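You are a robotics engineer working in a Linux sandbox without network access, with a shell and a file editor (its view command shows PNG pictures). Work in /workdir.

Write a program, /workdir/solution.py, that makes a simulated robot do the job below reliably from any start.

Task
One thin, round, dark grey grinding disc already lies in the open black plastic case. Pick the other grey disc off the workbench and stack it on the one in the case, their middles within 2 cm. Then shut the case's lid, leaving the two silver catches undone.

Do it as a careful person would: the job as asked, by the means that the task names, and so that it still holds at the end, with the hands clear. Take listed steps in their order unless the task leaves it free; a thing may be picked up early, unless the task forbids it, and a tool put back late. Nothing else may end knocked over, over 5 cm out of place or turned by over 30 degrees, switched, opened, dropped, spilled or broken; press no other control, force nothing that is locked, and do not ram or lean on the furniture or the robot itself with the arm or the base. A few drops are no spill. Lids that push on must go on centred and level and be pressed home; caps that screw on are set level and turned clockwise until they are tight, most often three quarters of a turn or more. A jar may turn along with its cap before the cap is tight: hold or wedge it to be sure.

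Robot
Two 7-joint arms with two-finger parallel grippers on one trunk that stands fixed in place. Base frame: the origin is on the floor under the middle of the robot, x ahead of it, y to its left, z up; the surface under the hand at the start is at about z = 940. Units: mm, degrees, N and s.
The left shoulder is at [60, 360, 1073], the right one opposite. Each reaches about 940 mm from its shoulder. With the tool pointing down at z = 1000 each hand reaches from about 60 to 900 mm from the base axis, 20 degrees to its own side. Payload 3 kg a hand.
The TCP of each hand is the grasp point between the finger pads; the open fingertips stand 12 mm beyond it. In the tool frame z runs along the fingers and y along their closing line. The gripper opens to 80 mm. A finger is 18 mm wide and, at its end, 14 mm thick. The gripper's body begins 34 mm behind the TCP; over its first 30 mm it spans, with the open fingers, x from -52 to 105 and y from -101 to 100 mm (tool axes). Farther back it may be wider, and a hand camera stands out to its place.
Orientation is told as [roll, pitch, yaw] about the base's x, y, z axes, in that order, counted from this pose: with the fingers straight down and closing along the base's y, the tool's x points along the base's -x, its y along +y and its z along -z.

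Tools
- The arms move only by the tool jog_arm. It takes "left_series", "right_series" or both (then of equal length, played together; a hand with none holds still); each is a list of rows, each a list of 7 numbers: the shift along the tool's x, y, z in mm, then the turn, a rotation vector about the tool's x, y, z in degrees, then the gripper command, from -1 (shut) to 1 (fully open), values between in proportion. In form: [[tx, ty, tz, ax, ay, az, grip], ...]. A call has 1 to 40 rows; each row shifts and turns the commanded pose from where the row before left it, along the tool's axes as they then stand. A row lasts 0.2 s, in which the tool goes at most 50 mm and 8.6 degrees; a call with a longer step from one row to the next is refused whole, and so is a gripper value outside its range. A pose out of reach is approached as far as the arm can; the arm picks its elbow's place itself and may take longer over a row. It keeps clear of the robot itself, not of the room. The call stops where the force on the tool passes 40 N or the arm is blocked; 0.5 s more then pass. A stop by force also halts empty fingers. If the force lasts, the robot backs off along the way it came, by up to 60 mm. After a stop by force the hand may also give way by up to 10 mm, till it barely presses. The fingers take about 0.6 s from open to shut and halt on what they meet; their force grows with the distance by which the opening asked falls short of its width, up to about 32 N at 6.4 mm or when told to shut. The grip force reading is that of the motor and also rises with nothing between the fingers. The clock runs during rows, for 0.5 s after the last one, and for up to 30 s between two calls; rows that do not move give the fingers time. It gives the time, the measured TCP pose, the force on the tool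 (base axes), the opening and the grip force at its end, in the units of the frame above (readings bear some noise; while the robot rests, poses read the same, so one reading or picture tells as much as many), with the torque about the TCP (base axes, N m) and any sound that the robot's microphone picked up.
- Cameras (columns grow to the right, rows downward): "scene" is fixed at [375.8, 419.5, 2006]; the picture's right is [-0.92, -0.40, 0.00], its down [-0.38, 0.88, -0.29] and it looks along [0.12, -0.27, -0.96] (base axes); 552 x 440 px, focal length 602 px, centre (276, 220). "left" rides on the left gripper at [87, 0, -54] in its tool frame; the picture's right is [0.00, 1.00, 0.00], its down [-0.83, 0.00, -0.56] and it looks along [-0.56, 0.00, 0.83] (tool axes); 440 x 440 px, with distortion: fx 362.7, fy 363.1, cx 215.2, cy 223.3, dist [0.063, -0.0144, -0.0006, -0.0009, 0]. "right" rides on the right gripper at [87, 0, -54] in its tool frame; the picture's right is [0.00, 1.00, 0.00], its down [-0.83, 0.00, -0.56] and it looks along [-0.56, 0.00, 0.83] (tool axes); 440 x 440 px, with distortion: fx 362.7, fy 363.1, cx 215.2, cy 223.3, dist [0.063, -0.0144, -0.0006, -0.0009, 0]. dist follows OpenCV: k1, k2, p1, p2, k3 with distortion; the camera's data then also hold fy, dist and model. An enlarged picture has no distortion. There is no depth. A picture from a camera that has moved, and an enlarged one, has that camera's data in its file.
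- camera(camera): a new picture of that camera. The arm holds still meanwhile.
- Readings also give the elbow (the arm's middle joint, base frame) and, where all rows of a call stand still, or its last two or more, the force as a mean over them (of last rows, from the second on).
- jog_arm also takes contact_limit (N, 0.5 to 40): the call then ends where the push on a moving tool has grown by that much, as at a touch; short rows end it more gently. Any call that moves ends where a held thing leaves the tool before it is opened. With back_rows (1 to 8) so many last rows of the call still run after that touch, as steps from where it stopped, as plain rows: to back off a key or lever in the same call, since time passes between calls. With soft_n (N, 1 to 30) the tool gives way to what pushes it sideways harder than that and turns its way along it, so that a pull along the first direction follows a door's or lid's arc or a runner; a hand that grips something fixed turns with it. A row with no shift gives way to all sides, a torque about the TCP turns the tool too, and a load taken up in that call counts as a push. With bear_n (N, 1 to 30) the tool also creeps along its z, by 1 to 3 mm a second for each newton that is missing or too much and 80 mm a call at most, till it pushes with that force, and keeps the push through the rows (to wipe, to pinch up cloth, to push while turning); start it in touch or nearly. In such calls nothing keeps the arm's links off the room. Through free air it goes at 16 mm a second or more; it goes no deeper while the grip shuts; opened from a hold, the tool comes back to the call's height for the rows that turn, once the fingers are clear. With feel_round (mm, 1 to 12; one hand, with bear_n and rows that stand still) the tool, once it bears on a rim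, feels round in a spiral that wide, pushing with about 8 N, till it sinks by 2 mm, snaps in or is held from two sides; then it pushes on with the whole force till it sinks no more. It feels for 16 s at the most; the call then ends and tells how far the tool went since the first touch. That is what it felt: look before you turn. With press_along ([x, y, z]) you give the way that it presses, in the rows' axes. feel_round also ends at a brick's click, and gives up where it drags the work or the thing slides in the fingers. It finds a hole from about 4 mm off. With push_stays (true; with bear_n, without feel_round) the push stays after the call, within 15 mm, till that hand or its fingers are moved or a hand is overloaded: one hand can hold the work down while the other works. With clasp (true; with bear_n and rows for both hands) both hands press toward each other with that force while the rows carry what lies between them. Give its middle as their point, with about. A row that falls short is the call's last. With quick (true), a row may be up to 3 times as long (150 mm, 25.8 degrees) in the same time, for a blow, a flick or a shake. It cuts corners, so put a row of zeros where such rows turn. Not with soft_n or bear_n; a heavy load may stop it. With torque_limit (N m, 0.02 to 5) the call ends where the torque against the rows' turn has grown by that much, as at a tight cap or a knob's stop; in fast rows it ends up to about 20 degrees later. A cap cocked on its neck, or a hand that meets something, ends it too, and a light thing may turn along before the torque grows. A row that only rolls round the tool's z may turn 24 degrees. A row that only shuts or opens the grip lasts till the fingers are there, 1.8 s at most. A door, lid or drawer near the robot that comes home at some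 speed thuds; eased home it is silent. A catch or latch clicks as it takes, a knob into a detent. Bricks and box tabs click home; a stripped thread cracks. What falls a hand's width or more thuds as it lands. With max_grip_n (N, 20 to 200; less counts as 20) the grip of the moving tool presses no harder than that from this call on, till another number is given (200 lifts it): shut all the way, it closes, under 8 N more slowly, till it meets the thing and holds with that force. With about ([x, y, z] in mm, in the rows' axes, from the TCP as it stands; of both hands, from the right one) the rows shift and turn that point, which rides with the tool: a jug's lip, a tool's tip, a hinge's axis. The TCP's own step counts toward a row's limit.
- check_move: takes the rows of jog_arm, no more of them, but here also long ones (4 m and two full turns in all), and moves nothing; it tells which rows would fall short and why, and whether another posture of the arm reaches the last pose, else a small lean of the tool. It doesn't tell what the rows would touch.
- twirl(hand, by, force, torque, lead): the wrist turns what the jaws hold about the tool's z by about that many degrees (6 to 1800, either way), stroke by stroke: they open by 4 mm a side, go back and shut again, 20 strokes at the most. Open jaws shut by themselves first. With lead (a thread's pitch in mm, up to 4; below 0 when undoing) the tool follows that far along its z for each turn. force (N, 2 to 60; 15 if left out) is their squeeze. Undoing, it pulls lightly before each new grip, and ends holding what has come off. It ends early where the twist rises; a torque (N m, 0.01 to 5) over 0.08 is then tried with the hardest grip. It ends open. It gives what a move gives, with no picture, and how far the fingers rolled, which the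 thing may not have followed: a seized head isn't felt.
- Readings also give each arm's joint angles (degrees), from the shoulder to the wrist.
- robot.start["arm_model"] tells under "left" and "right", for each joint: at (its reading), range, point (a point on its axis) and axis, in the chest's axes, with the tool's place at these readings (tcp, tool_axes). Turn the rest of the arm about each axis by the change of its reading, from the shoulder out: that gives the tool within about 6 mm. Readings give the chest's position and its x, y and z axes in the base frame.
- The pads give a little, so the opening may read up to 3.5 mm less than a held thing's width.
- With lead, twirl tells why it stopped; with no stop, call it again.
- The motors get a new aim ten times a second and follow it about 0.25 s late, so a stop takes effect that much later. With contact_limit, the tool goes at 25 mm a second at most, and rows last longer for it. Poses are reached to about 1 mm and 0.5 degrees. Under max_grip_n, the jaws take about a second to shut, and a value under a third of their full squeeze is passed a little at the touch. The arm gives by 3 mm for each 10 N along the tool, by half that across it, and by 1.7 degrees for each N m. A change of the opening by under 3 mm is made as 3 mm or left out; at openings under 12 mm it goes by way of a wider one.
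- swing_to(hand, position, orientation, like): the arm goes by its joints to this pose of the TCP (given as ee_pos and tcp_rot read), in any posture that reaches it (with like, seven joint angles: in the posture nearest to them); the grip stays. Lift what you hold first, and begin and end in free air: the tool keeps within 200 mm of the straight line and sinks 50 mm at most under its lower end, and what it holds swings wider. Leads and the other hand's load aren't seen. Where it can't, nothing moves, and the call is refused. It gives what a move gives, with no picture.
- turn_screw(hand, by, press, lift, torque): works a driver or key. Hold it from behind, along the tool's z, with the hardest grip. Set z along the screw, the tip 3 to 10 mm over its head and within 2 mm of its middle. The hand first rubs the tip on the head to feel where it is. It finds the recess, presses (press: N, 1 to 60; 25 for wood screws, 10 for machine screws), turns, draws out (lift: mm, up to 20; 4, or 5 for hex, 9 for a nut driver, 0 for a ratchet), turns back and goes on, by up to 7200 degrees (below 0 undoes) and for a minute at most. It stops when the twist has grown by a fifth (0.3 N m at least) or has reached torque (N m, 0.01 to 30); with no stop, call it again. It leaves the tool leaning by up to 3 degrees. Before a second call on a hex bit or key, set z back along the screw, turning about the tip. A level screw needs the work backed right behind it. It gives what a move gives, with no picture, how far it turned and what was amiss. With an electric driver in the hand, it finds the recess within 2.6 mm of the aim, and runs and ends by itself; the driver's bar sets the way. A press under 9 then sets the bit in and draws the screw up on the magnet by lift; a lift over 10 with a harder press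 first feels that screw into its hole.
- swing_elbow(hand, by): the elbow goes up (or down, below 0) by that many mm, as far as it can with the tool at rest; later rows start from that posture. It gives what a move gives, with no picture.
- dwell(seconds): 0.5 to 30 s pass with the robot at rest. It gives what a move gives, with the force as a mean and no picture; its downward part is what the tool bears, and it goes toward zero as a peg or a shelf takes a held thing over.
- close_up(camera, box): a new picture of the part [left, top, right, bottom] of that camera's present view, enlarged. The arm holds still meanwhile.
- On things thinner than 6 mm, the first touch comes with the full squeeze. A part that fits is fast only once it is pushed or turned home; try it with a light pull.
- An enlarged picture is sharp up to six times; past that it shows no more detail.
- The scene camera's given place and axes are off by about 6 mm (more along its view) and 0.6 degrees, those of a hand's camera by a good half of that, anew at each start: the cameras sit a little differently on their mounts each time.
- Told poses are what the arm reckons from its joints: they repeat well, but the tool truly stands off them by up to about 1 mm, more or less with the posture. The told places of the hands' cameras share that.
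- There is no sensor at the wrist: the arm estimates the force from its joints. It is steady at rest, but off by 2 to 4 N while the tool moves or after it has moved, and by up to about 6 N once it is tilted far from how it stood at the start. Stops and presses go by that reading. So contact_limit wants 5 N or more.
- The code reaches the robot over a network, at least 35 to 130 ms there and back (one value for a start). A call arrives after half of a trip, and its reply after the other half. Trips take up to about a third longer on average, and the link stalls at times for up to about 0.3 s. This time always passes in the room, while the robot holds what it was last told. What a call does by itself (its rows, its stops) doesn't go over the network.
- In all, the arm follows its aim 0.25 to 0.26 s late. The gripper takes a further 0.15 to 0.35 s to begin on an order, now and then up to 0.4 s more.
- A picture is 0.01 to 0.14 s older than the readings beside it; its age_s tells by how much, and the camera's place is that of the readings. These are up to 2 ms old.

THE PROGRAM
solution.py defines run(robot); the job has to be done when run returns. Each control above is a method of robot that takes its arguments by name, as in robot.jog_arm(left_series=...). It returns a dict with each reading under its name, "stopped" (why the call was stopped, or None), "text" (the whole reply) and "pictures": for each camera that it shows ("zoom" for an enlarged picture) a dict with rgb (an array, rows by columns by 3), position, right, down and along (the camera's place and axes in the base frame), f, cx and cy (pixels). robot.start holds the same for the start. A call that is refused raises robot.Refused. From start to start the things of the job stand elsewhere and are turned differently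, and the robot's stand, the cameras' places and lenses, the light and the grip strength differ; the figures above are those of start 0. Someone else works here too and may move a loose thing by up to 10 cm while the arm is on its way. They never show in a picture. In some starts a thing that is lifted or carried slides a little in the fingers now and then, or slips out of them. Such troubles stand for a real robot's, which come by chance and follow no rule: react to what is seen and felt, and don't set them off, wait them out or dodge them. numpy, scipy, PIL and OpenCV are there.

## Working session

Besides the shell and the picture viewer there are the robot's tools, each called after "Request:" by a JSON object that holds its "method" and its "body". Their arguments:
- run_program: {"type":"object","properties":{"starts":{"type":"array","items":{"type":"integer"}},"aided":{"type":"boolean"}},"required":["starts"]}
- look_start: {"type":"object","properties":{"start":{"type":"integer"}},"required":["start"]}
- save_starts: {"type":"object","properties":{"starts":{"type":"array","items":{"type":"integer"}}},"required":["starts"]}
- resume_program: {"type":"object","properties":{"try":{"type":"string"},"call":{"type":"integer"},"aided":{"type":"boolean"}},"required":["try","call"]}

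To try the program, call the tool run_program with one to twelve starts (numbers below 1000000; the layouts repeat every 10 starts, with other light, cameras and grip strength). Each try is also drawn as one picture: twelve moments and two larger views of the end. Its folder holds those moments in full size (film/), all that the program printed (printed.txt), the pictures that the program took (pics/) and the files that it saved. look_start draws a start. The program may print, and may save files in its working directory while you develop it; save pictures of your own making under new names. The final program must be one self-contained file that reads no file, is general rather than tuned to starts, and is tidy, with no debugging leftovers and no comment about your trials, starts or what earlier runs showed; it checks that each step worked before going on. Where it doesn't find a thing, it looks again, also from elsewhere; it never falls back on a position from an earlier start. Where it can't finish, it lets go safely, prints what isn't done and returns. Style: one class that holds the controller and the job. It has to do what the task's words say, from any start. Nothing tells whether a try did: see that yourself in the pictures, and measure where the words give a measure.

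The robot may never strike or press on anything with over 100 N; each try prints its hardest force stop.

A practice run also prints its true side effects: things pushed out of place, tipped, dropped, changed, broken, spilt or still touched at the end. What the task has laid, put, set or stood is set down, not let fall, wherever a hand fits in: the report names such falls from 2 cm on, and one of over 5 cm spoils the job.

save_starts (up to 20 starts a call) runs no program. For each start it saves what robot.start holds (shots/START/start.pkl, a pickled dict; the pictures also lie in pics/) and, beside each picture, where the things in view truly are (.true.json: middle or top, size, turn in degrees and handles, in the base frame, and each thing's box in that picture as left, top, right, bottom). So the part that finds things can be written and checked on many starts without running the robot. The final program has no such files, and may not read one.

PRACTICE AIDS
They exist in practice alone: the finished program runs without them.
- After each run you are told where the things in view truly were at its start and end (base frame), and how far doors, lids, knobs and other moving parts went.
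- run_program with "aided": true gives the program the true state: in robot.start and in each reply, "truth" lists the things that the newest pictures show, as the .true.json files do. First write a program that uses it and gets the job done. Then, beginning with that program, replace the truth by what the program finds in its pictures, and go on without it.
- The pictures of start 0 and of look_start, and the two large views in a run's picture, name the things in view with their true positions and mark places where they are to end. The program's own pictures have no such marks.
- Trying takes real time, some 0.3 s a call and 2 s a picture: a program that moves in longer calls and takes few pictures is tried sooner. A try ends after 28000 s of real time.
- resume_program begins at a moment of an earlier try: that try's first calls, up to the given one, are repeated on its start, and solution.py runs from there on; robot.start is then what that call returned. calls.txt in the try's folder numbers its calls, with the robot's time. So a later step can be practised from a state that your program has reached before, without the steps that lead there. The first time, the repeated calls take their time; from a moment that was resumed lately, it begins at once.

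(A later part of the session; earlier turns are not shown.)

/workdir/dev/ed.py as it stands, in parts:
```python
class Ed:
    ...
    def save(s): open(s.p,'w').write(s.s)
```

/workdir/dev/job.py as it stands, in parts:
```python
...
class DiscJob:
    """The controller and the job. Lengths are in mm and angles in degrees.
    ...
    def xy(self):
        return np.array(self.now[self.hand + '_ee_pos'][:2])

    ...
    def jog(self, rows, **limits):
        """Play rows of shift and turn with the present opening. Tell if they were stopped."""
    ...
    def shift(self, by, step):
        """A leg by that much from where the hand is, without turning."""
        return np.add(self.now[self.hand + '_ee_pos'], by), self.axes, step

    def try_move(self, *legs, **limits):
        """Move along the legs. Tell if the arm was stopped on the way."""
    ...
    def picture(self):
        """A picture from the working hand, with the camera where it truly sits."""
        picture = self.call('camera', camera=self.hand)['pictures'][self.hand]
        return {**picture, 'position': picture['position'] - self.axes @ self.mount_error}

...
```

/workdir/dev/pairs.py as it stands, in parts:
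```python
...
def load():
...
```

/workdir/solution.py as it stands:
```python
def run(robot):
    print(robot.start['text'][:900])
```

View /workdir/v.png

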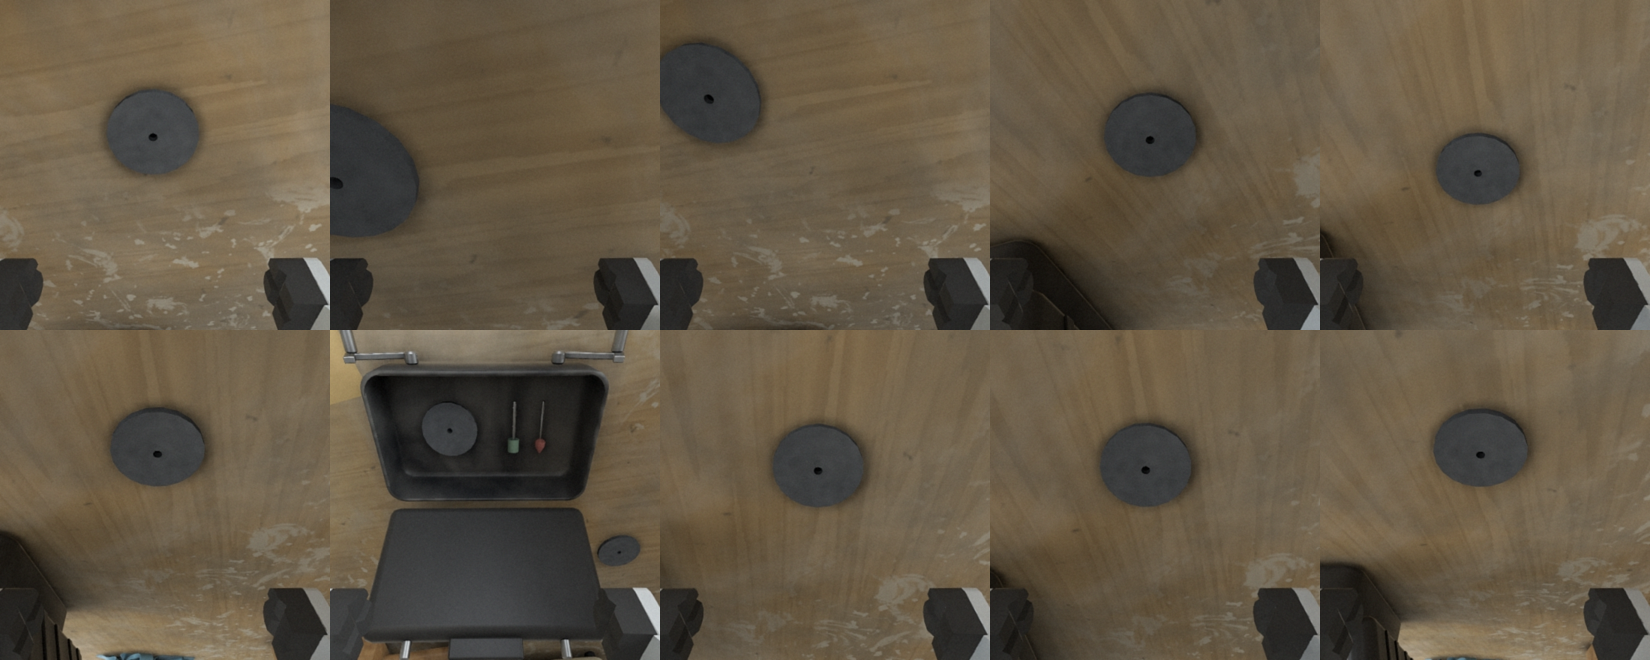

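```bash
cd /workdir && cat dev/job.py > solution.py && cat >> solution.py <<'E'

def run(robot):
    j = DiscJob(robot); j.openings['left'] = 0
    j.case = np.array([548.8, 136.3, -9.9])
    print(robot.start['text'][:300], robot.start['text'][-400:])
    for i in range(8):
        s = j.try_move(j.shift([2, 11.5, 0], 6), bear_n=6)
        print(s, j.now['left_ee_pos'], j.now['left_ft_force'], j.now['left_wrist_torque'], j.now['left_tcp_rot'], j.now['left_elbow'], j.now['stopped'])
E
```

```text
(no output)
```

Request:
{"method": "resume_program", "body": {"try": "037_start217", "call": 32, "aided": true}}

```text
start 217: the program ran to its end; ended at 51 s after 8 calls; force stops 1, the hardest at 40 N; side effects: grinding disc is still touched; picture: runs/040_start217/film.png
truly, at the start (base frame, mm): grinding disc middle [803.0, 317.0, 942.0], turned 131.0 degrees; grinding disc middle [545.0, 95.0, 946.0], turned 180.0 degrees; bit case lid middle [649.0, 117.0, 1054.0], turned to 110.0 degrees (shut 0.0, open 110.0); right catch of the bit case middle [458.0, 48.0, 970.0], turned to 70.0 degrees (shut 0.0, open 70.0); brown paper middle [462.0, -80.0, 941.0], its own corners [[496.0, 23.0, 940.0], [411.0, 16.0, 940.0], [428.0, -183.0, 940.0], [513.0, -176.0, 940.0]], 100% lying open; left catch of the bit case middle [494.0, 248.0, 970.0], turned to 70.0 degrees (shut 0.0, open 70.0); bit case middle [550.0, 135.0, 967.0], turned -100.0 degrees; grinding point middle [554.0, 165.0, 951.0], turned -10.0 degrees; grinding point middle [559.0, 194.0, 951.0], turned -10.0 degrees; rag middle [621.0, -297.0, 954.0], its own corners [[630.0, -276.0, 941.0], [539.0, -247.0, 941.0], [627.0, -404.0, 941.0], [750.0, -310.0, 941.0]], 27% lying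 open
truly, at the end (base frame, mm): grinding disc middle [781.0, 327.0, 943.0], turned 132.0 degrees; grinding disc middle [545.0, 95.0, 946.0], turned 180.0 degrees; bit case lid middle [649.0, 117.0, 1054.0], turned to 110.0 degrees (shut 0.0, open 110.0); grinding point middle [559.0, 194.0, 951.0], turned -10.0 degrees; grinding point middle [554.0, 165.0, 951.0], turned -10.0 degrees; left catch of the bit case middle [494.0, 248.0, 970.0], turned to 70.0 degrees (shut 0.0, open 70.0); bit case middle [550.0, 135.0, 967.0], turned -100.0 degrees; tall glass middle [1101.0, 432.0, 1015.0], turned 180.0 degrees; spring clamp middle [818.0, 678.0, 952.0], turned -120.0 degrees; tape measure middle [960.0, 630.0, 973.0], turned -140.0 degrees; rag middle [621.0, -297.0, 954.0], its own corners [[630.0, -276.0, 941.0], [539.0, -247.0, 941.0], [627.0, -404.0, 941.0], [750.0, -310.0, 941.0]], 27% lying open; radio volume knob middle [1041.0, 98.0, 996.0], turned to 0.0 degrees (shut 0.0, open 270.0); radio middle [1092.0, 150.0, 1036.0], turned -90.0 degrees; radio tuning knob middle [1041.0, 51.0, 996.0], turned to 0.0 degrees (shut 0.0, open 270.0); masking tape middle [1080.0, 630.0, 952.0], turned -180.0 degrees; brown paper middle [462.0, -80.0, 941.0], its own corners [[496.0, 23.0, 940.0], [411.0, 16.0, 940.0], [428.0, -183.0, 940.0], [513.0, -176.0, 940.0]], 100% lying open
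truly, parts that move: bit case lid turns from 0 (shut) to 110 (open) degrees: 110 at the start, 110 to 110 on the way, 110 at the end; right catch of the bit case turns from 0 (shut) to 70 (open) degrees: 70 at the start, 70 to 70 on the way, 70 at the end; left catch of the bit case turns from 0 (shut) to 70 (open) degrees: 70 at the start, 70 to 70 on the way, 70 at the end; radio volume knob turns from 0 (shut) to 270 (open) degrees: 0 at the start, 0 to 0 on the way, 0 at the end; radio tuning knob turns from 0 (shut) to 270 (open) degrees: 0 at the start, 0 to 0 on the way, 0 at the end
clock: 44.0
left_ee_pos: [769.7, 272.0, 959.2]
left_tcp_rot: [-0.1, -14.6, -99.7]
left_ft_force: [0.6, 0.1, 1.2]
left_wrist_torque: [0.04, 0.06, -0.05]
left_gripper_width: 0.0
left_gripper_force: 31.0
left_joint angles: [12.4, 37.6, -11.5, 81.1, 23.7, 65.6, -107.2]
left_elbow: [314.0, 321.1, 1274.0]  -22.4, -8.4, 110.4, -3.2, 91.8, 10.6]
right_elbow: [20.9, -386.0, 1396.1]
left joints allow a turn about the tool's z of: [110.0, -240.0]
chest position: [-0.2, 0.1, 1072.9]
chest axes: [[1.0, 0.0, 0.0], [0.0, 1.0, 0.0], [0.0, 0.0, 1.0]]
stopped in row 14 (left hand): the force on the tool changed by as much as was asked; the commanded pose now lies on the row's line, as far along as the tool got
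False [772.2, 280.9, 958.9] [-2.5, -3.2, 8.9] [0.3, -0.18, 0.0] [0.0, -14.6, -99.8] [316.0, 323.8, 1273.1] None
False [773.8, 291.2, 958.9] [-1.8, -4.7, 8.1] [0.32, -0.2, -0.01] [0.1, -14.7, -99.8] [316.8, 328.1, 1270.8] None
True [774.7, 293.1, 958.9] [1.2, -1.8, 1.6] [0.45, 0.06, -0.09] [0.0, -14.6, -99.7] [317.9, 328.9, 1270.9] stopped in row 2 (left hand): the force on the tool passed its limit at 40 N (the readings are from after the stop); the commanded pose is now the measured one
False [776.4, 302.4, 958.9] [-0.8, -3.5, 5.1] [0.36, -0.13, 0.04] [0.2, -14.7, -99.8] [318.9, 332.0, 1269.0] None
False [778.8, 314.1, 958.9] [1.8, -3.3, 8.3] [0.41, -0.14, -0.04] [0.2, -14.7, -99.8] [320.8, 335.8, 1266.9] None
False [780.7, 324.3, 959.0] [0.2, -4.4, 6.5] [0.35, -0.04, -0.01] [0.2, -14.7, -99.8] [323.1, 340.2, 1265.3] None
False [782.4, 335.2, 958.8] [-2.0, -5.0, 8.4] [0.26, -0.12, 0.13] [0.2, -14.7, -99.9] [325.0, 343.9, 1262.8] None
False [784.4, 348.5, 959.0] [-1.4, -1.6, 7.8] [0.23, -0.23, 0.08] [0.2, -14.6, -99.8] [326.9, 349.0, 1261.0] None
```

```bash
cd /workdir && cat dev/job.py > solution.py && cat >> solution.py <<'E'

def run(robot):
    j = DiscJob(robot); j.openings['left'] = 0
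    j.case = np.array([548.8, 136.3, -9.9])
    home = j.xy.copy(); out = home + [15, 85]
    for name, step, kw in [('bear6 s6', 6, dict(bear_n=6)), ('bear4 s6', 6, dict(bear_n=4)), ('bear6 s3', 3, dict(bear_n=6)), ('bear6 s12', 12, dict(bear_n=6)), ('plain s6', 6, {}), ('bear3 s6', 6, dict(bear_n=3))]:
        res = []
        for rep in range(3):
            for goal in (out, home):
                n = 0
                if not kw: j.jog(np.zeros((2, 6)), bear_n=6)
                while n < 5 and j.try_move(j.shift([*(goal - j.xy), 0], step), **kw): n += 1
                res.append(n)
        j.picture()
        d = [t['centre'] for t in j.now['truth'] if t['name'] == 'grinding disc' and t['centre'][0] > 700]
        print(name, res, j.now['left_ee_pos'], j.now['left_ft_force'], d)
E
```

```text
(no output)
```

Request:
{"method": "resume_program", "body": {"try": "037_start217", "call": 32, "aided": true}}

```text
start 217: the program ran to its end; ended at 179 s after 48 calls; force stops 0; side effects: none; picture: runs/041_start217/film.png
truly, at the start (base frame, mm): grinding disc middle [803.0, 317.0, 942.0], turned 131.0 degrees; grinding disc middle [545.0, 95.0, 946.0], turned 180.0 degrees; bit case lid middle [649.0, 117.0, 1054.0], turned to 110.0 degrees (shut 0.0, open 110.0); right catch of the bit case middle [458.0, 48.0, 970.0], turned to 70.0 degrees (shut 0.0, open 70.0); brown paper middle [462.0, -80.0, 941.0], its own corners [[496.0, 23.0, 940.0], [411.0, 16.0, 940.0], [428.0, -183.0, 940.0], [513.0, -176.0, 940.0]], 100% lying open; left catch of the bit case middle [494.0, 248.0, 970.0], turned to 70.0 degrees (shut 0.0, open 70.0); bit case middle [550.0, 135.0, 967.0], turned -100.0 degrees; grinding point middle [554.0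, 165.0, 951.0], turned -10.0 degrees; grinding point middle [559.0, 194.0, 951.0], turned -10.0 degrees; rag middle [621.0, -297.0, 954.0], its own corners [[630.0, -276.0, 941.0], [539.0, -247.0, 941.0], [627.0, -404.0, 941.0], [750.0, -310.0, 941.0]], 27% lying open
truly, at the end (base frame, mm): grinding disc middle [545.0, 95.0, 946.0], turned 180.0 degrees; bit case lid middle [649.0, 117.0, 1054.0], turned to 110.0 degrees (shut 0.0, open 110.0); grinding point middle [559.0, 194.0, 951.0], turned -10.0 degrees; grinding point middle [554.0, 165.0, 951.0], turned -10.0 degrees; bit case middle [550.0, 135.0, 967.0], turned -100.0 degrees; left catch of the bit case middle [494.0, 248.0, 970.0], turned to 70.0 degrees (shut 0.0, open 70.0); radio middle [1092.0, 150.0, 1036.0], turned -90.0 degrees; rag middle [621.0, -297.0, 954.0], its own corners [[630.0, -276.0, 941.0], [539.0, -247.0, 941.0], [627.0, -404.0, 941.0], [750.0, -310.0, 941.0]], 27% lying open; tall glass middle [1101.0, 432.0, 1015.0], turned 180.0 degrees; right catch of the bit case middle [458.0, 48.0, 970.0], turned to 70.0 degrees (shut 0.0, open 70.0); brown paper middle [462.0, -80.0, 941.0], its own corners [[496.0, 23.0, 940.0], [411.0, 16.0, 940.0], [428.0, -183.0, 940.0], [513.0, -176.0, 940.0]], 100% lying open; squeeze bottle middle [725.0, -570.0, 1060.0], turned -180.0 degrees
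truly, parts that move: bit case lid turns from 0 (shut) to 110 (open) degrees: 110 at the start, 110 to 110 on the way, 110 at the end; right catch of the bit case turns from 0 (shut) to 70 (open) degrees: 70 at the start, 70 to 70 on the way, 70 at the end; left catch of the bit case turns from 0 (shut) to 70 (open) degrees: 70 at the start, 70 to 70 on the way, 70 at the end
bear6 s6 [0, 0, 0, 0, 0, 0] [770.2, 275.4, 959.2] [0.6, 2.5, 2.3] [[771.0, 261.0, 942.0]]
bear4 s6 [0, 0, 0, 0, 0, 0] [768.4, 273.0, 954.0] [0.1, 4.4, 3.7] [[788.0, 349.0, 942.0]]
bear6 s3 [0, 0, 0, 0, 0, 0] [770.0, 278.3, 954.2] [-0.2, 5.0, 4.2] [[794.0, 386.0, 942.0]]
bear6 s12 [0, 0, 0, 0, 0, 0] [770.8, 280.2, 954.8] [-0.5, 1.4, -0.6] [[794.0, 386.0, 942.0]]
plain s6 [0, 0, 0, 0, 0, 0] [770.2, 279.0, 954.2] [0.4, 7.0, 8.1] [[794.0, 388.0, 942.0]]
bear3 s6 [0, 0, 0, 0, 0, 0] [769.8, 276.0, 954.5] [-1.1, 3.3, 0.3] []
```

```bash
cd /workdir && cp dev/job.py solution.py && cmp solution.py runs/037_start217/solution.py && echo same
```

```text
same
```

Request:
{"method": "run_program", "body": {"starts": [220,221,222,223,224,225,226,227,228,229]}}

```text
start 220: the program ran to its end; ended at 118 s after 74 calls; force stops 0; side effects: none; picture: runs/042_start220/film.png
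truly, at the start (base frame, mm): grinding disc middle [660.0, 464.0, 942.0], turned 163.0 degrees; grinding disc middle [495.0, 95.0, 946.0], turned 180.0 degrees; bit case lid middle [599.0, 117.0, 1054.0], turned to 110.0 degrees (shut 0.0, open 110.0); left catch of the bit case middle [444.0, 248.0, 970.0], turned to 70.0 degrees (shut 0.0, open 70.0); right catch of the bit case middle [408.0, 48.0, 970.0], turned to 70.0 degrees (shut 0.0, open 70.0); grinding point middle [509.0, 194.0, 951.0], turned -10.0 degrees; grinding point middle [504.0, 165.0, 951.0], turned -10.0 degrees; brown paper middle [412.0, -80.0, 941.0], its own corners [[446.0, 23.0, 940.0], [361.0, 16.0, 940.0], [378.0, -183.0, 940.0], [463.0, -176.0, 940.0]], 100% lying open; bit case middle [500.0, 135.0, 967.0], turned -100.0 degrees
truly, at the end (base frame, mm): grinding disc middle [495.0, 97.0, 951.0], turned 158.0 degrees; bit case lid middle [499.0, 135.0, 1009.0], turned to -0.0 degrees (shut 0.0, open 110.0); bit case middle [500.0, 135.0, 967.0], turned -100.0 degrees; left catch of the bit case middle [444.0, 248.0, 970.0], turned to 70.0 degrees (shut 0.0, open 70.0); right catch of the bit case middle [408.0, 48.0, 970.0], turned to 70.0 degrees (shut 0.0, open 70.0); brown paper middle [412.0, -80.0, 941.0], its own corners [[446.0, 23.0, 940.0], [361.0, 16.0, 940.0], [378.0, -183.0, 940.0], [463.0, -176.0, 940.0]], 100% lying open; rag middle [571.0, -297.0, 954.0], its own corners [[580.0, -276.0, 941.0], [488.0, -247.0, 941.0], [577.0, -405.0, 941.0], [700.0, -310.0, 941.0]], 27% lying open; squeeze bottle middle [675.0, -570.0, 1060.0], turned 180.0 degrees
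truly, parts that move: bit case lid turns from 0 (shut) to 110 (open) degrees: 110 at the start, -0 to 110 on the way, -0 at the end; left catch of the bit case turns from 0 (shut) to 70 (open) degrees: 70 at the start, 70 to 70 on the way, 70 at the end; right catch of the bit case turns from 0 (shut) to 70 (open) degrees: 70 at the start, 70 to 70 on the way, 70 at the end; radio volume knob turns from 0 (shut) to 270 (open) degrees: 0 at the start, 0 to 0 on the way, 0 at the end; radio tuning knob turns from 0 (shut) to 270 (open) degrees: 0 at the start, 0 to 0 on the way, 0 at the end
Done: the disc is stacked and the lid is shut.

start 221: the program ran to its end; ended at 79 s after 47 calls; force stops 0; side effects: none; picture: runs/042_start221/film.png
truly, at the start (base frame, mm): grinding disc middle [598.0, 312.0, 942.0], turned 115.0 degrees; grinding disc middle [445.0, 95.0, 946.0], turned 180.0 degrees; bit case lid middle [549.0, 117.0, 1054.0], turned to 110.0 degrees (shut 0.0, open 110.0); right catch of the bit case middle [358.0, 48.0, 970.0], turned to 70.0 degrees (shut 0.0, open 70.0); left catch of the bit case middle [394.0, 248.0, 970.0], turned to 70.0 degrees (shut 0.0, open 70.0); brown paper middle [362.0, -80.0, 941.0], its own corners [[396.0, 23.0, 940.0], [311.0, 16.0, 940.0], [328.0, -183.0, 940.0], [413.0, -176.0, 940.0]], 100% lying open; bit case middle [450.0, 135.0, 967.0], turned -100.0 degrees; grinding point middle [459.0, 194.0, 951.0], turned -10.0 degrees; rag middle [521.0, -297.0, 954.0], its own corners [[530.0, -276.0, 941.0], [439.0, -247.0, 941.0], [527.0, -404.0, 941.0], [650.0, -310.0, 941.0]], 27% lying open; grinding point middle [454.0, 165.0, 951.0], turned -10.0 degrees
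truly, at the end (base frame, mm): grinding disc middle [447.0, 94.0, 951.0], turned -170.0 degrees; bit case lid middle [449.0, 135.0, 1009.0], turned to -0.0 degrees (shut 0.0, open 110.0); bit case middle [450.0, 135.0, 967.0], turned -100.0 degrees; right catch of the bit case middle [358.0, 48.0, 970.0], turned to 70.0 degrees (shut 0.0, open 70.0); left catch of the bit case middle [394.0, 248.0, 970.0], turned to 70.0 degrees (shut 0.0, open 70.0); brown paper middle [362.0, -80.0, 941.0], its own corners [[396.0, 23.0, 940.0], [311.0, 16.0, 940.0], [328.0, -183.0, 940.0], [413.0, -176.0, 940.0]], 100% lying open; rag middle [521.0, -297.0, 954.0], its own corners [[530.0, -276.0, 941.0], [439.0, -247.0, 941.0], [527.0, -404.0, 941.0], [650.0, -310.0, 941.0]], 27% lying open; squeeze bottle middle [625.0, -570.0, 1060.0], turned -180.0 degrees
truly, parts that move: bit case lid turns from 0 (shut) to 110 (open) degrees: 110 at the start, -0 to 110 on the way, -0 at the end; right catch of the bit case turns from 0 (shut) to 70 (open) degrees: 70 at the start, 70 to 70 on the way, 70 at the end; left catch of the bit case turns from 0 (shut) to 70 (open) degrees: 70 at the start, 70 to 70 on the way, 70 at the end; radio volume knob turns from 0 (shut) to 270 (open) degrees: 0 at the start, 0 to 0 on the way, 0 at the end; radio tuning knob turns from 0 (shut) to 270 (open) degrees: 0 at the start, 0 to 0 on the way, 0 at the end
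Done: the disc is stacked and the lid is shut.

start 222: the program ran to its end; ended at 83 s after 50 calls; force stops 0; side effects: none; picture: runs/042_start222/film.png
truly, at the start (base frame, mm): grinding disc middle [750.0, 594.0, 942.0], turned -104.0 degrees; grinding disc middle [545.0, 145.0, 946.0], turned 180.0 degrees; bit case lid middle [650.0, 167.0, 1054.0], turned to 110.0 degrees (shut 0.0, open 110.0); right catch of the bit case middle [458.0, 98.0, 970.0], turned to 70.0 degrees (shut 0.0, open 70.0); brown paper middle [462.0, -30.0, 941.0], its own corners [[496.0, 73.0, 940.0], [411.0, 66.0, 940.0], [428.0, -134.0, 940.0], [513.0, -126.0, 940.0]], 100% lying open; bit case middle [550.0, 185.0, 967.0], turned -100.0 degrees; left catch of the bit case middle [494.0, 298.0, 970.0], turned to 70.0 degrees (shut 0.0, open 70.0); grinding point middle [554.0, 215.0, 951.0], turned -10.0 degrees; grinding point middle [559.0, 244.0, 951.0], turned -10.0 degrees
truly, at the end (base frame, mm): grinding disc middle [544.0, 145.0, 951.0], turned -104.0 degrees; bit case lid middle [549.0, 185.0, 1009.0], turned to -0.0 degrees (shut 0.0, open 110.0); bit case middle [550.0, 185.0, 967.0], turned -100.0 degrees; right catch of the bit case middle [458.0, 98.0, 970.0], turned to 70.0 degrees (shut 0.0, open 70.0); left catch of the bit case middle [494.0, 298.0, 970.0], turned to 70.0 degrees (shut 0.0, open 70.0); brown paper middle [462.0, -30.0, 941.0], its own corners [[496.0, 73.0, 940.0], [411.0, 66.0, 940.0], [428.0, -134.0, 940.0], [513.0, -126.0, 940.0]], 100% lying open; rag middle [621.0, -247.0, 954.0], its own corners [[630.0, -226.0, 941.0], [538.0, -197.0, 941.0], [627.0, -355.0, 941.0], [750.0, -260.0, 941.0]],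 27% lying open; squeeze bottle middle [725.0, -520.0, 1060.0], turned 180.0 degrees
truly, parts that move: bit case lid turns from 0 (shut) to 110 (open) degrees: 110 at the start, -0 to 110 on the way, -0 at the end; right catch of the bit case turns from 0 (shut) to 70 (open) degrees: 70 at the start, 70 to 70 on the way, 70 at the end; left catch of the bit case turns from 0 (shut) to 70 (open) degrees: 70 at the start, 70 to 70 on the way, 70 at the end; radio volume knob turns from 0 (shut) to 270 (open) degrees: 0 at the start, 0 to 0 on the way, 0 at the end; radio tuning knob turns from 0 (shut) to 270 (open) degrees: 0 at the start, 0 to 0 on the way, 0 at the end
Done: the disc is stacked and the lid is shut.

start 223: the program ran to its end; ended at 80 s after 51 calls; force stops 0; side effects: none; picture: runs/042_start223/film.png
truly, at the start (base frame, mm): grinding disc middle [588.0, 352.0, 942.0], turned -19.0 degrees; grinding disc middle [495.0, 45.0, 946.0], turned 180.0 degrees; bit case lid middle [599.0, 67.0, 1054.0], turned to 110.0 degrees (shut 0.0, open 110.0); right catch of the bit case middle [408.0, -2.0, 970.0], turned to 70.0 degrees (shut 0.0, open 70.0); brown paper middle [412.0, -130.0, 941.0], its own corners [[446.0, -27.0, 940.0], [361.0, -34.0, 940.0], [378.0, -233.0, 940.0], [463.0, -226.0, 940.0]], 100% lying open; bit case middle [500.0, 85.0, 967.0], turned -100.0 degrees; grinding point middle [504.0, 115.0, 951.0], turned -10.0 degrees
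truly, at the end (base frame, mm): grinding disc middle [493.0, 46.0, 951.0], turned -19.0 degrees; bit case lid middle [499.0, 85.0, 1009.0], turned to -0.0 degrees (shut 0.0, open 110.0); bit case middle [500.0, 85.0, 967.0], turned -100.0 degrees; right catch of the bit case middle [408.0, -2.0, 970.0], turned to 70.0 degrees (shut 0.0, open 70.0); left catch of the bit case middle [444.0, 198.0, 970.0], turned to 70.0 degrees (shut 0.0, open 70.0); brown paper middle [412.0, -130.0, 941.0], its own corners [[446.0, -27.0, 940.0], [361.0, -34.0, 940.0], [378.0, -233.0, 940.0], [463.0, -226.0, 940.0]], 100% lying open; rag middle [571.0, -347.0, 954.0], its own corners [[580.0, -326.0, 941.0], [489.0, -297.0, 941.0], [577.0, -454.0, 941.0], [700.0, -360.0, 941.0]], 27% lying open
truly, parts that move: bit case lid turns from 0 (shut) to 110 (open) degrees: 110 at the start, -0 to 110 on the way, -0 at the end; right catch of the bit case turns from 0 (shut) to 70 (open) degrees: 70 at the start, 70 to 70 on the way, 70 at the end; left catch of the bit case turns from 0 (shut) to 70 (open) degrees: 70 at the start, 70 to 70 on the way, 70 at the end; radio volume knob turns from 0 (shut) to 270 (open) degrees: 0 at the start, 0 to 0 on the way, 0 at the end; radio tuning knob turns from 0 (shut) to 270 (open) degrees: 0 at the start, 0 to 0 on the way, 0 at the end
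Done: the disc is stacked and the lid is shut.

start 224: the program ran to its end; ended at 79 s after 49 calls; force stops 0; side effects: none; picture: runs/042_start224/film.png
truly, at the start (base frame, mm): grinding disc middle [521.0, 316.0, 942.0], turned 79.0 degrees; grinding disc middle [445.0, 95.0, 946.0], turned 180.0 degrees; bit case lid middle [549.0, 117.0, 1054.0], turned to 110.0 degrees (shut 0.0, open 110.0); right catch of the bit case middle [358.0, 48.0, 970.0], turned to 70.0 degrees (shut 0.0, open 70.0); left catch of the bit case middle [394.0, 248.0, 970.0], turned to 70.0 degrees (shut 0.0, open 70.0); brown paper middle [362.0, -80.0, 941.0], its own corners [[396.0, 23.0, 940.0], [311.0, 16.0, 940.0], [328.0, -183.0, 940.0], [413.0, -176.0, 940.0]], 100% lying open; bit case middle [450.0, 135.0, 967.0], turned -100.0 degrees; grinding point middle [454.0, 165.0, 951.0], turned -10.0 degrees
truly, at the end (base frame, mm): grinding disc middle [445.0, 92.0, 951.0], turned 159.0 degrees; bit case lid middle [449.0, 134.0, 1009.0], turned to -0.0 degrees (shut 0.0, open 110.0); bit case middle [450.0, 134.0, 967.0], turned -100.0 degrees; right catch of the bit case middle [358.0, 47.0, 970.0], turned to 70.0 degrees (shut 0.0, open 70.0); left catch of the bit case middle [394.0, 247.0, 970.0], turned to 70.0 degrees (shut 0.0, open 70.0); brown paper middle [362.0, -80.0, 941.0], its own corners [[396.0, 23.0, 940.0], [311.0, 16.0, 940.0], [328.0, -183.0, 940.0], [413.0, -176.0, 940.0]], 100% lying open; rag middle [521.0, -297.0, 954.0], its own corners [[530.0, -276.0, 941.0], [438.0, -247.0, 941.0], [527.0, -405.0, 941.0], [650.0, -310.0, 941.0]], 27% lying open
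truly, parts that move: bit case lid turns from 0 (shut) to 110 (open) degrees: 110 at the start, -0 to 110 on the way, -0 at the end; right catch of the bit case turns from 0 (shut) to 70 (open) degrees: 70 at the start, 70 to 70 on the way, 70 at the end; left catch of the bit case turns from 0 (shut) to 70 (open) degrees: 70 at the start, 70 to 70 on the way, 70 at the end; radio volume knob turns from 0 (shut) to 270 (open) degrees: 0 at the start, 0 to 0 on the way, 0 at the end; radio tuning knob turns from 0 (shut) to 270 (open) degrees: 0 at the start, 0 to 0 on the way, 0 at the end
Done: the disc is stacked and the lid is shut.

start 225: the program ran to its end; ended at 88 s after 53 calls; force stops 0; side effects: none; picture: runs/042_start225/film.png
truly, at the start (base frame, mm): grinding disc middle [713.0, 404.0, 942.0], turned 140.0 degrees; grinding disc middle [445.0, 145.0, 946.0], turned 180.0 degrees; bit case lid middle [549.0, 167.0, 1054.0], turned to 110.0 degrees (shut 0.0, open 110.0); left catch of the bit case middle [394.0, 298.0, 970.0], turned to 70.0 degrees (shut 0.0, open 70.0); grinding point middle [459.0, 244.0, 951.0], turned -10.0 degrees; grinding point middle [454.0, 215.0, 951.0], turned -10.0 degrees; bit case middle [450.0, 185.0, 967.0], turned -100.0 degrees; right catch of the bit case middle [358.0, 98.0, 970.0], turned to 70.0 degrees (shut 0.0, open 70.0); brown paper middle [362.0, -30.0, 941.0], its own corners [[396.0, 73.0, 940.0], [311.0, 66.0, 940.0], [328.0, -133.0, 940.0], [413.0, -126.0, 940.0]], 100% lying open
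truly, at the end (base frame, mm): grinding disc middle [446.0, 146.0, 951.0], turned 138.0 degrees; bit case lid middle [449.0, 185.0, 1009.0], turned to -0.0 degrees (shut 0.0, open 110.0); bit case middle [450.0, 185.0, 967.0], turned -100.0 degrees; right catch of the bit case middle [358.0, 98.0, 970.0], turned to 70.0 degrees (shut 0.0, open 70.0); left catch of the bit case middle [393.0, 298.0, 970.0], turned to 70.0 degrees (shut 0.0, open 70.0); brown paper middle [362.0, -30.0, 941.0], its own corners [[396.0, 73.0, 940.0], [311.0, 66.0, 940.0], [328.0, -133.0, 940.0], [413.0, -126.0, 940.0]], 100% lying open; rag middle [521.0, -247.0, 954.0], its own corners [[530.0, -226.0, 941.0], [439.0, -197.0, 941.0], [527.0, -354.0, 941.0], [650.0, -260.0, 941.0]], 27% lying open; squeeze bottle middle [625.0, -520.0, 1060.0], turned -180.0 degrees
truly, parts that move: bit case lid turns from 0 (shut) to 110 (open) degrees: 110 at the start, -0 to 110 on the way, -0 at the end; left catch of the bit case turns from 0 (shut) to 70 (open) degrees: 70 at the start, 70 to 70 on the way, 70 at the end; right catch of the bit case turns from 0 (shut) to 70 (open) degrees: 70 at the start, 70 to 70 on the way, 70 at the end; radio volume knob turns from 0 (shut) to 270 (open) degrees: 0 at the start, 0 to 0 on the way, 0 at the end; radio tuning knob turns from 0 (shut) to 270 (open) degrees: 0 at the start, 0 to 0 on the way, 0 at the end
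Done: the disc is stacked and the lid is shut.

start 226: the program ran to its end; ended at 82 s after 51 calls; force stops 0; side effects: none; picture: runs/042_start226/film.png
truly, at the start (base frame, mm): grinding disc middle [528.0, 480.0, 942.0], turned -103.0 degrees; grinding disc middle [495.0, 95.0, 946.0], turned 180.0 degrees; bit case lid middle [599.0, 117.0, 1054.0], turned to 110.0 degrees (shut 0.0, open 110.0); right catch of the bit case middle [408.0, 48.0, 970.0], turned to 70.0 degrees (shut 0.0, open 70.0); left catch of the bit case middle [444.0, 248.0, 970.0], turned to 70.0 degrees (shut 0.0, open 70.0); bit case middle [500.0, 135.0, 967.0], turned -100.0 degrees; brown paper middle [412.0, -80.0, 941.0], its own corners [[446.0, 23.0, 940.0], [361.0, 16.0, 940.0], [378.0, -183.0, 940.0], [463.0, -176.0, 940.0]], 100% lying open; grinding point middle [504.0, 165.0, 951.0], turned -10.0 degrees; grinding point middle [509.0, 194.0, 951.0], turned -10.0 degrees
truly, at the end (base frame, mm): grinding disc middle [497.0, 94.0, 951.0], turned -103.0 degrees; bit case lid middle [499.0, 135.0, 1009.0], turned to -0.0 degrees (shut 0.0, open 110.0); bit case middle [500.0, 135.0, 967.0], turned -100.0 degrees; right catch of the bit case middle [408.0, 48.0, 970.0], turned to 70.0 degrees (shut 0.0, open 70.0); left catch of the bit case middle [444.0, 248.0, 970.0], turned to 70.0 degrees (shut 0.0, open 70.0); brown paper middle [412.0, -80.0, 941.0], its own corners [[446.0, 23.0, 940.0], [361.0, 16.0, 940.0], [378.0, -183.0, 940.0], [463.0, -176.0, 940.0]], 100% lying open; rag middle [571.0, -297.0, 954.0], its own corners [[580.0, -276.0, 941.0], [489.0, -247.0, 941.0], [577.0, -404.0, 941.0], [700.0, -310.0, 941.0]], 27%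 lying open; squeeze bottle middle [675.0, -570.0, 1060.0], turned -180.0 degrees
truly, parts that move: bit case lid turns from 0 (shut) to 110 (open) degrees: 110 at the start, -0 to 110 on the way, -0 at the end; right catch of the bit case turns from 0 (shut) to 70 (open) degrees: 70 at the start, 70 to 70 on the way, 70 at the end; left catch of the bit case turns from 0 (shut) to 70 (open) degrees: 70 at the start, 70 to 70 on the way, 70 at the end; radio volume knob turns from 0 (shut) to 270 (open) degrees: 0 at the start, 0 to 0 on the way, 0 at the end; radio tuning knob turns from 0 (shut) to 270 (open) degrees: 0 at the start, 0 to 0 on the way, 0 at the end
Done: the disc is stacked and the lid is shut.

start 227: the program ran to its end; ended at 118 s after 71 calls; force stops 0; side effects: none; picture: runs/042_start227/film.png
truly, at the start (base frame, mm): grinding disc middle [803.0, 317.0, 942.0], turned 131.0 degrees; grinding disc middle [545.0, 95.0, 946.0], turned 180.0 degrees; bit case lid middle [649.0, 117.0, 1054.0], turned to 110.0 degrees (shut 0.0, open 110.0); right catch of the bit case middle [458.0, 48.0, 970.0], turned to 70.0 degrees (shut 0.0, open 70.0); brown paper middle [462.0, -80.0, 941.0], its own corners [[496.0, 23.0, 940.0], [411.0, 16.0, 940.0], [428.0, -184.0, 940.0], [513.0, -176.0, 940.0]], 100% lying open; bit case middle [550.0, 135.0, 967.0], turned -100.0 degrees; grinding point middle [554.0, 165.0, 951.0], turned -10.0 degrees; rag middle [621.0, -297.0, 954.0], its own corners [[630.0, -276.0, 941.0], [538.0, -247.0, 941.0], [627.0, -405.0, 941.0], [750.0, -310.0, 941.0]], 27% lying open; grinding point middle [559.0, 194.0, 951.0], turned -10.0 degrees; left catch of the bit case middle [494.0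, 248.0, 970.0], turned to 70.0 degrees (shut 0.0, open 70.0)
truly, at the end (base frame, mm): grinding disc middle [545.0, 94.0, 951.0], turned 131.0 degrees; bit case lid middle [549.0, 135.0, 1009.0], turned to -0.0 degrees (shut 0.0, open 110.0); bit case middle [550.0, 135.0, 967.0], turned -100.0 degrees; left catch of the bit case middle [494.0, 248.0, 970.0], turned to 70.0 degrees (shut 0.0, open 70.0); right catch of the bit case middle [458.0, 48.0, 970.0], turned to 70.0 degrees (shut 0.0, open 70.0); rag middle [621.0, -297.0, 954.0], its own corners [[630.0, -276.0, 941.0], [538.0, -247.0, 941.0], [627.0, -405.0, 941.0], [750.0, -310.0, 941.0]], 27% lying open; brown paper middle [462.0, -80.0, 941.0], its own corners [[496.0, 23.0, 940.0], [411.0, 16.0, 940.0], [428.0, -184.0, 940.0], [513.0, -176.0, 940.0]], 100% lying open; squeeze bottle middle [725.0, -570.0, 1060.0], turned 180.0 degrees
truly, parts that move: bit case lid turns from 0 (shut) to 110 (open) degrees: 110 at the start, -0 to 110 on the way, -0 at the end; right catch of the bit case turns from 0 (shut) to 70 (open) degrees: 70 at the start, 70 to 70 on the way, 70 at the end; left catch of the bit case turns from 0 (shut) to 70 (open) degrees: 70 at the start, 70 to 70 on the way, 70 at the end; radio volume knob turns from 0 (shut) to 270 (open) degrees: 0 at the start, 0 to 0 on the way, 0 at the end; radio tuning knob turns from 0 (shut) to 270 (open) degrees: 0 at the start, 0 to 0 on the way, 0 at the end
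Done: the disc is stacked and the lid is shut.

start 228: the program ran to its end; ended at 80 s after 47 calls; force stops 0; side effects: none; picture: runs/042_start228/film.png
truly, at the start (base frame, mm): grinding disc middle [705.0, 423.0, 942.0], turned -4.0 degrees; grinding disc middle [445.0, 95.0, 946.0], turned 180.0 degrees; bit case lid middle [549.0, 117.0, 1054.0], turned to 110.0 degrees (shut 0.0, open 110.0); left catch of the bit case middle [394.0, 248.0, 970.0], turned to 70.0 degrees (shut 0.0, open 70.0); right catch of the bit case middle [358.0, 48.0, 970.0], turned to 70.0 degrees (shut 0.0, open 70.0); bit case middle [450.0, 135.0, 967.0], turned -100.0 degrees; grinding point middle [459.0, 194.0, 951.0], turned -10.0 degrees; brown paper middle [362.0, -80.0, 941.0], its own corners [[396.0, 23.0, 940.0], [311.0, 16.0, 940.0], [328.0, -183.0, 940.0], [413.0, -176.0, 940.0]], 100% lying open; grinding point middle [454.0, 165.0, 951.0], turned -10.0 degrees; rag middle [521.0, -297.0, 954.0], its own corners [[530.0, -276.0, 941.0], [439.0, -247.0, 941.0], [527.0, -404.0, 941.0], [650.0, -310.0, 941.0]], 27% lying open; wooden mallet middle [880.0, -70.0, 970.0], turned -98.0 degrees
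truly, at the end (base frame, mm): grinding disc middle [446.0, 95.0, 951.0], turned -2.0 degrees; bit case lid middle [449.0, 135.0, 1009.0], turned to -0.0 degrees (shut 0.0, open 110.0); bit case middle [450.0, 135.0, 967.0], turned -100.0 degrees; right catch of the bit case middle [358.0, 48.0, 970.0], turned to 70.0 degrees (shut 0.0, open 70.0); left catch of the bit case middle [394.0, 248.0, 970.0], turned to 70.0 degrees (shut 0.0, open 70.0); rag middle [521.0, -297.0, 954.0], its own corners [[530.0, -276.0, 941.0], [439.0, -247.0, 941.0], [527.0, -404.0, 941.0], [650.0, -310.0, 941.0]], 27% lying open; brown paper middle [362.0, -80.0, 941.0], its own corners [[396.0, 23.0, 940.0], [311.0, 16.0, 940.0], [328.0, -183.0, 940.0], [413.0, -176.0, 940.0]], 100% lying open; squeeze bottle middle [625.0, -570.0, 1060.0], turned -180.0 degrees
truly, parts that move: bit case lid turns from 0 (shut) to 110 (open) degrees: 110 at the start, -0 to 110 on the way, -0 at the end; left catch of the bit case turns from 0 (shut) to 70 (open) degrees: 70 at the start, 70 to 70 on the way, 70 at the end; right catch of the bit case turns from 0 (shut) to 70 (open) degrees: 70 at the start, 70 to 70 on the way, 70 at the end; radio volume knob turns from 0 (shut) to 270 (open) degrees: 0 at the start, 0 to 0 on the way, 0 at the end; radio tuning knob turns from 0 (shut) to 270 (open) degrees: 0 at the start, 0 to 0 on the way, 0 at the end
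Done: the disc is stacked and the lid is shut.

start 229: the program ran to its end; ended at 82 s after 52 calls; force stops 0; side effects: none; picture: runs/042_start229/film.png
truly, at the start (base frame, mm): grinding disc middle [489.0, 652.0, 942.0], turned -89.0 degrees; grinding disc middle [445.0, 145.0, 946.0], turned 180.0 degrees; bit case lid middle [550.0, 167.0, 1054.0], turned to 110.0 degrees (shut 0.0, open 110.0); left catch of the bit case middle [394.0, 298.0, 970.0], turned to 70.0 degrees (shut 0.0, open 70.0); right catch of the bit case middle [358.0, 98.0, 970.0], turned to 70.0 degrees (shut 0.0, open 70.0); brown paper middle [362.0, -30.0, 941.0], its own corners [[396.0, 73.0, 940.0], [311.0, 66.0, 940.0], [328.0, -133.0, 940.0], [413.0, -126.0, 940.0]], 100% lying open; grinding point middle [459.0, 244.0, 951.0], turned -10.0 degrees; bit case middle [450.0, 185.0, 967.0], turned -100.0 degrees; grinding point middle [454.0, 215.0, 951.0], turned -10.0 degrees
truly, at the end (base frame, mm): grinding disc middle [446.0, 145.0, 951.0], turned -91.0 degrees; bit case lid middle [449.0, 185.0, 1009.0], turned to -0.0 degrees (shut 0.0, open 110.0); bit case middle [450.0, 185.0, 967.0], turned -100.0 degrees; left catch of the bit case middle [394.0, 298.0, 970.0], turned to 70.0 degrees (shut 0.0, open 70.0); right catch of the bit case middle [358.0, 98.0, 970.0], turned to 70.0 degrees (shut 0.0, open 70.0); brown paper middle [362.0, -30.0, 941.0], its own corners [[396.0, 73.0, 940.0], [311.0, 66.0, 940.0], [328.0, -133.0, 940.0], [413.0, -126.0, 940.0]], 100% lying open; rag middle [521.0, -247.0, 954.0], its own corners [[530.0, -226.0, 941.0], [438.0, -197.0, 941.0], [527.0, -355.0, 941.0], [650.0, -260.0, 941.0]], 27%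 lying open; squeeze bottle middle [625.0, -520.0, 1060.0], turned 180.0 degrees
truly, parts that move: bit case lid turns from 0 (shut) to 110 (open) degrees: 110 at the start, -0 to 110 on the way, -0 at the end; left catch of the bit case turns from 0 (shut) to 70 (open) degrees: 70 at the start, 70 to 70 on the way, 70 at the end; right catch of the bit case turns from 0 (shut) to 70 (open) degrees: 70 at the start, 70 to 70 on the way, 70 at the end; radio volume knob turns from 0 (shut) to 270 (open) degrees: 0 at the start, 0 to 0 on the way, 0 at the end; radio tuning knob turns from 0 (shut) to 270 (open) degrees: 0 at the start, 0 to 0 on the way, 0 at the end
Done: the disc is stacked and the lid is shut.
```

```bash
cd /workdir && python - <<'E'
import json,glob
from PIL import Image, ImageDraw
import numpy as np
for s in range(210,230):
    r=glob.glob(f'runs/0[34][72]_start{s}')[0]
    fs=sorted(glob.glob(r+'/pics/*left.json'))[1:]
    print(s,[round(json.load(open(f))['position'][2]-994) for f in fs])
im=Image.new('RGB',(8*200,4*200))
for k,s in enumerate((220,227)):
    fs=sorted(glob.glob(f'runs/042_start{s}/pics/*left.png'))[4:]
    for i,f in enumerate(fs[:16]):
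        t=Image.open(f).resize((200,200)); ImageDraw.Draw(t).text((3,3),f'{s} {f[-12:-9]}',fill=(255,255,0))
        im.paste(t,(i%8*200,(2*k+i//8)*200))
im.save('v.png')
E
```

```text
210 [168, 168, 248, 113, 113, 37, 11, 168, 168, 249, 249]
211 [168, 168, 248, 114, 114, 36, 10, 168, 168, 248, 248]
212 [168, 168, 249, 113, 113, 36, 112, 114, 36, 11, 169, 167, 248, 248]
213 [168, 168, 249, 113, 113, 37, 10, 168, 168, 249, 248]
214 [168, 168, 249, 113, 113, 38, 11, 168, 169, 249, 249]
215 [169, 168, 248, 113, 114, 35, 114, 112, 37, 11, 168, 168, 249, 248]
216 [168, 169, 248, 114, 36, 10, 168, 167, 249, 248]
217 [168, 168, 248, 113, 112, 37, 113, 113, 113, 89, 248, 113, 113, 88, 250, 113, 36, 11, 168, 168, 249, 248]
218 [169, 169, 248, 113, 113, 37, 11, 169, 169, 247, 249]
219 [168, 168, 248, 114, 114, 37, 114, 113, 36, 11, 169, 168, 248, 249]
220 [168, 168, 249, 114, 114, 36, 11, 113, 168, 168, 168, 168, 170, 168, 248, 249]
221 [168, 168, 248, 115, 114, 36, 11, 169, 169, 248, 248]
222 [169, 168, 249, 114, 113, 37, 11, 168, 169, 249, 248]
223 [168, 169, 248, 114, 114, 37, 11, 169, 168, 249, 249]
224 [168, 170, 249, 113, 114, 37, 11, 168, 168, 248, 248]
225 [169, 168, 249, 113, 113, 36, 113, 114, 36, 10, 169, 167, 248, 248]
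226 [168, 169, 249, 114, 112, 37, 11, 168, 168, 248, 249]
227 [168, 168, 249, 114, 113, 37, 112, 113, 90, 248, 114, 36, 11, 168, 169, 248, 249]
228 [169, 170, 247, 114, 113, 36, 12, 168, 168, 249, 248]
229 [168, 168, 250, 248, 113, 114, 36, 11, 168, 169, 248, 248]
```

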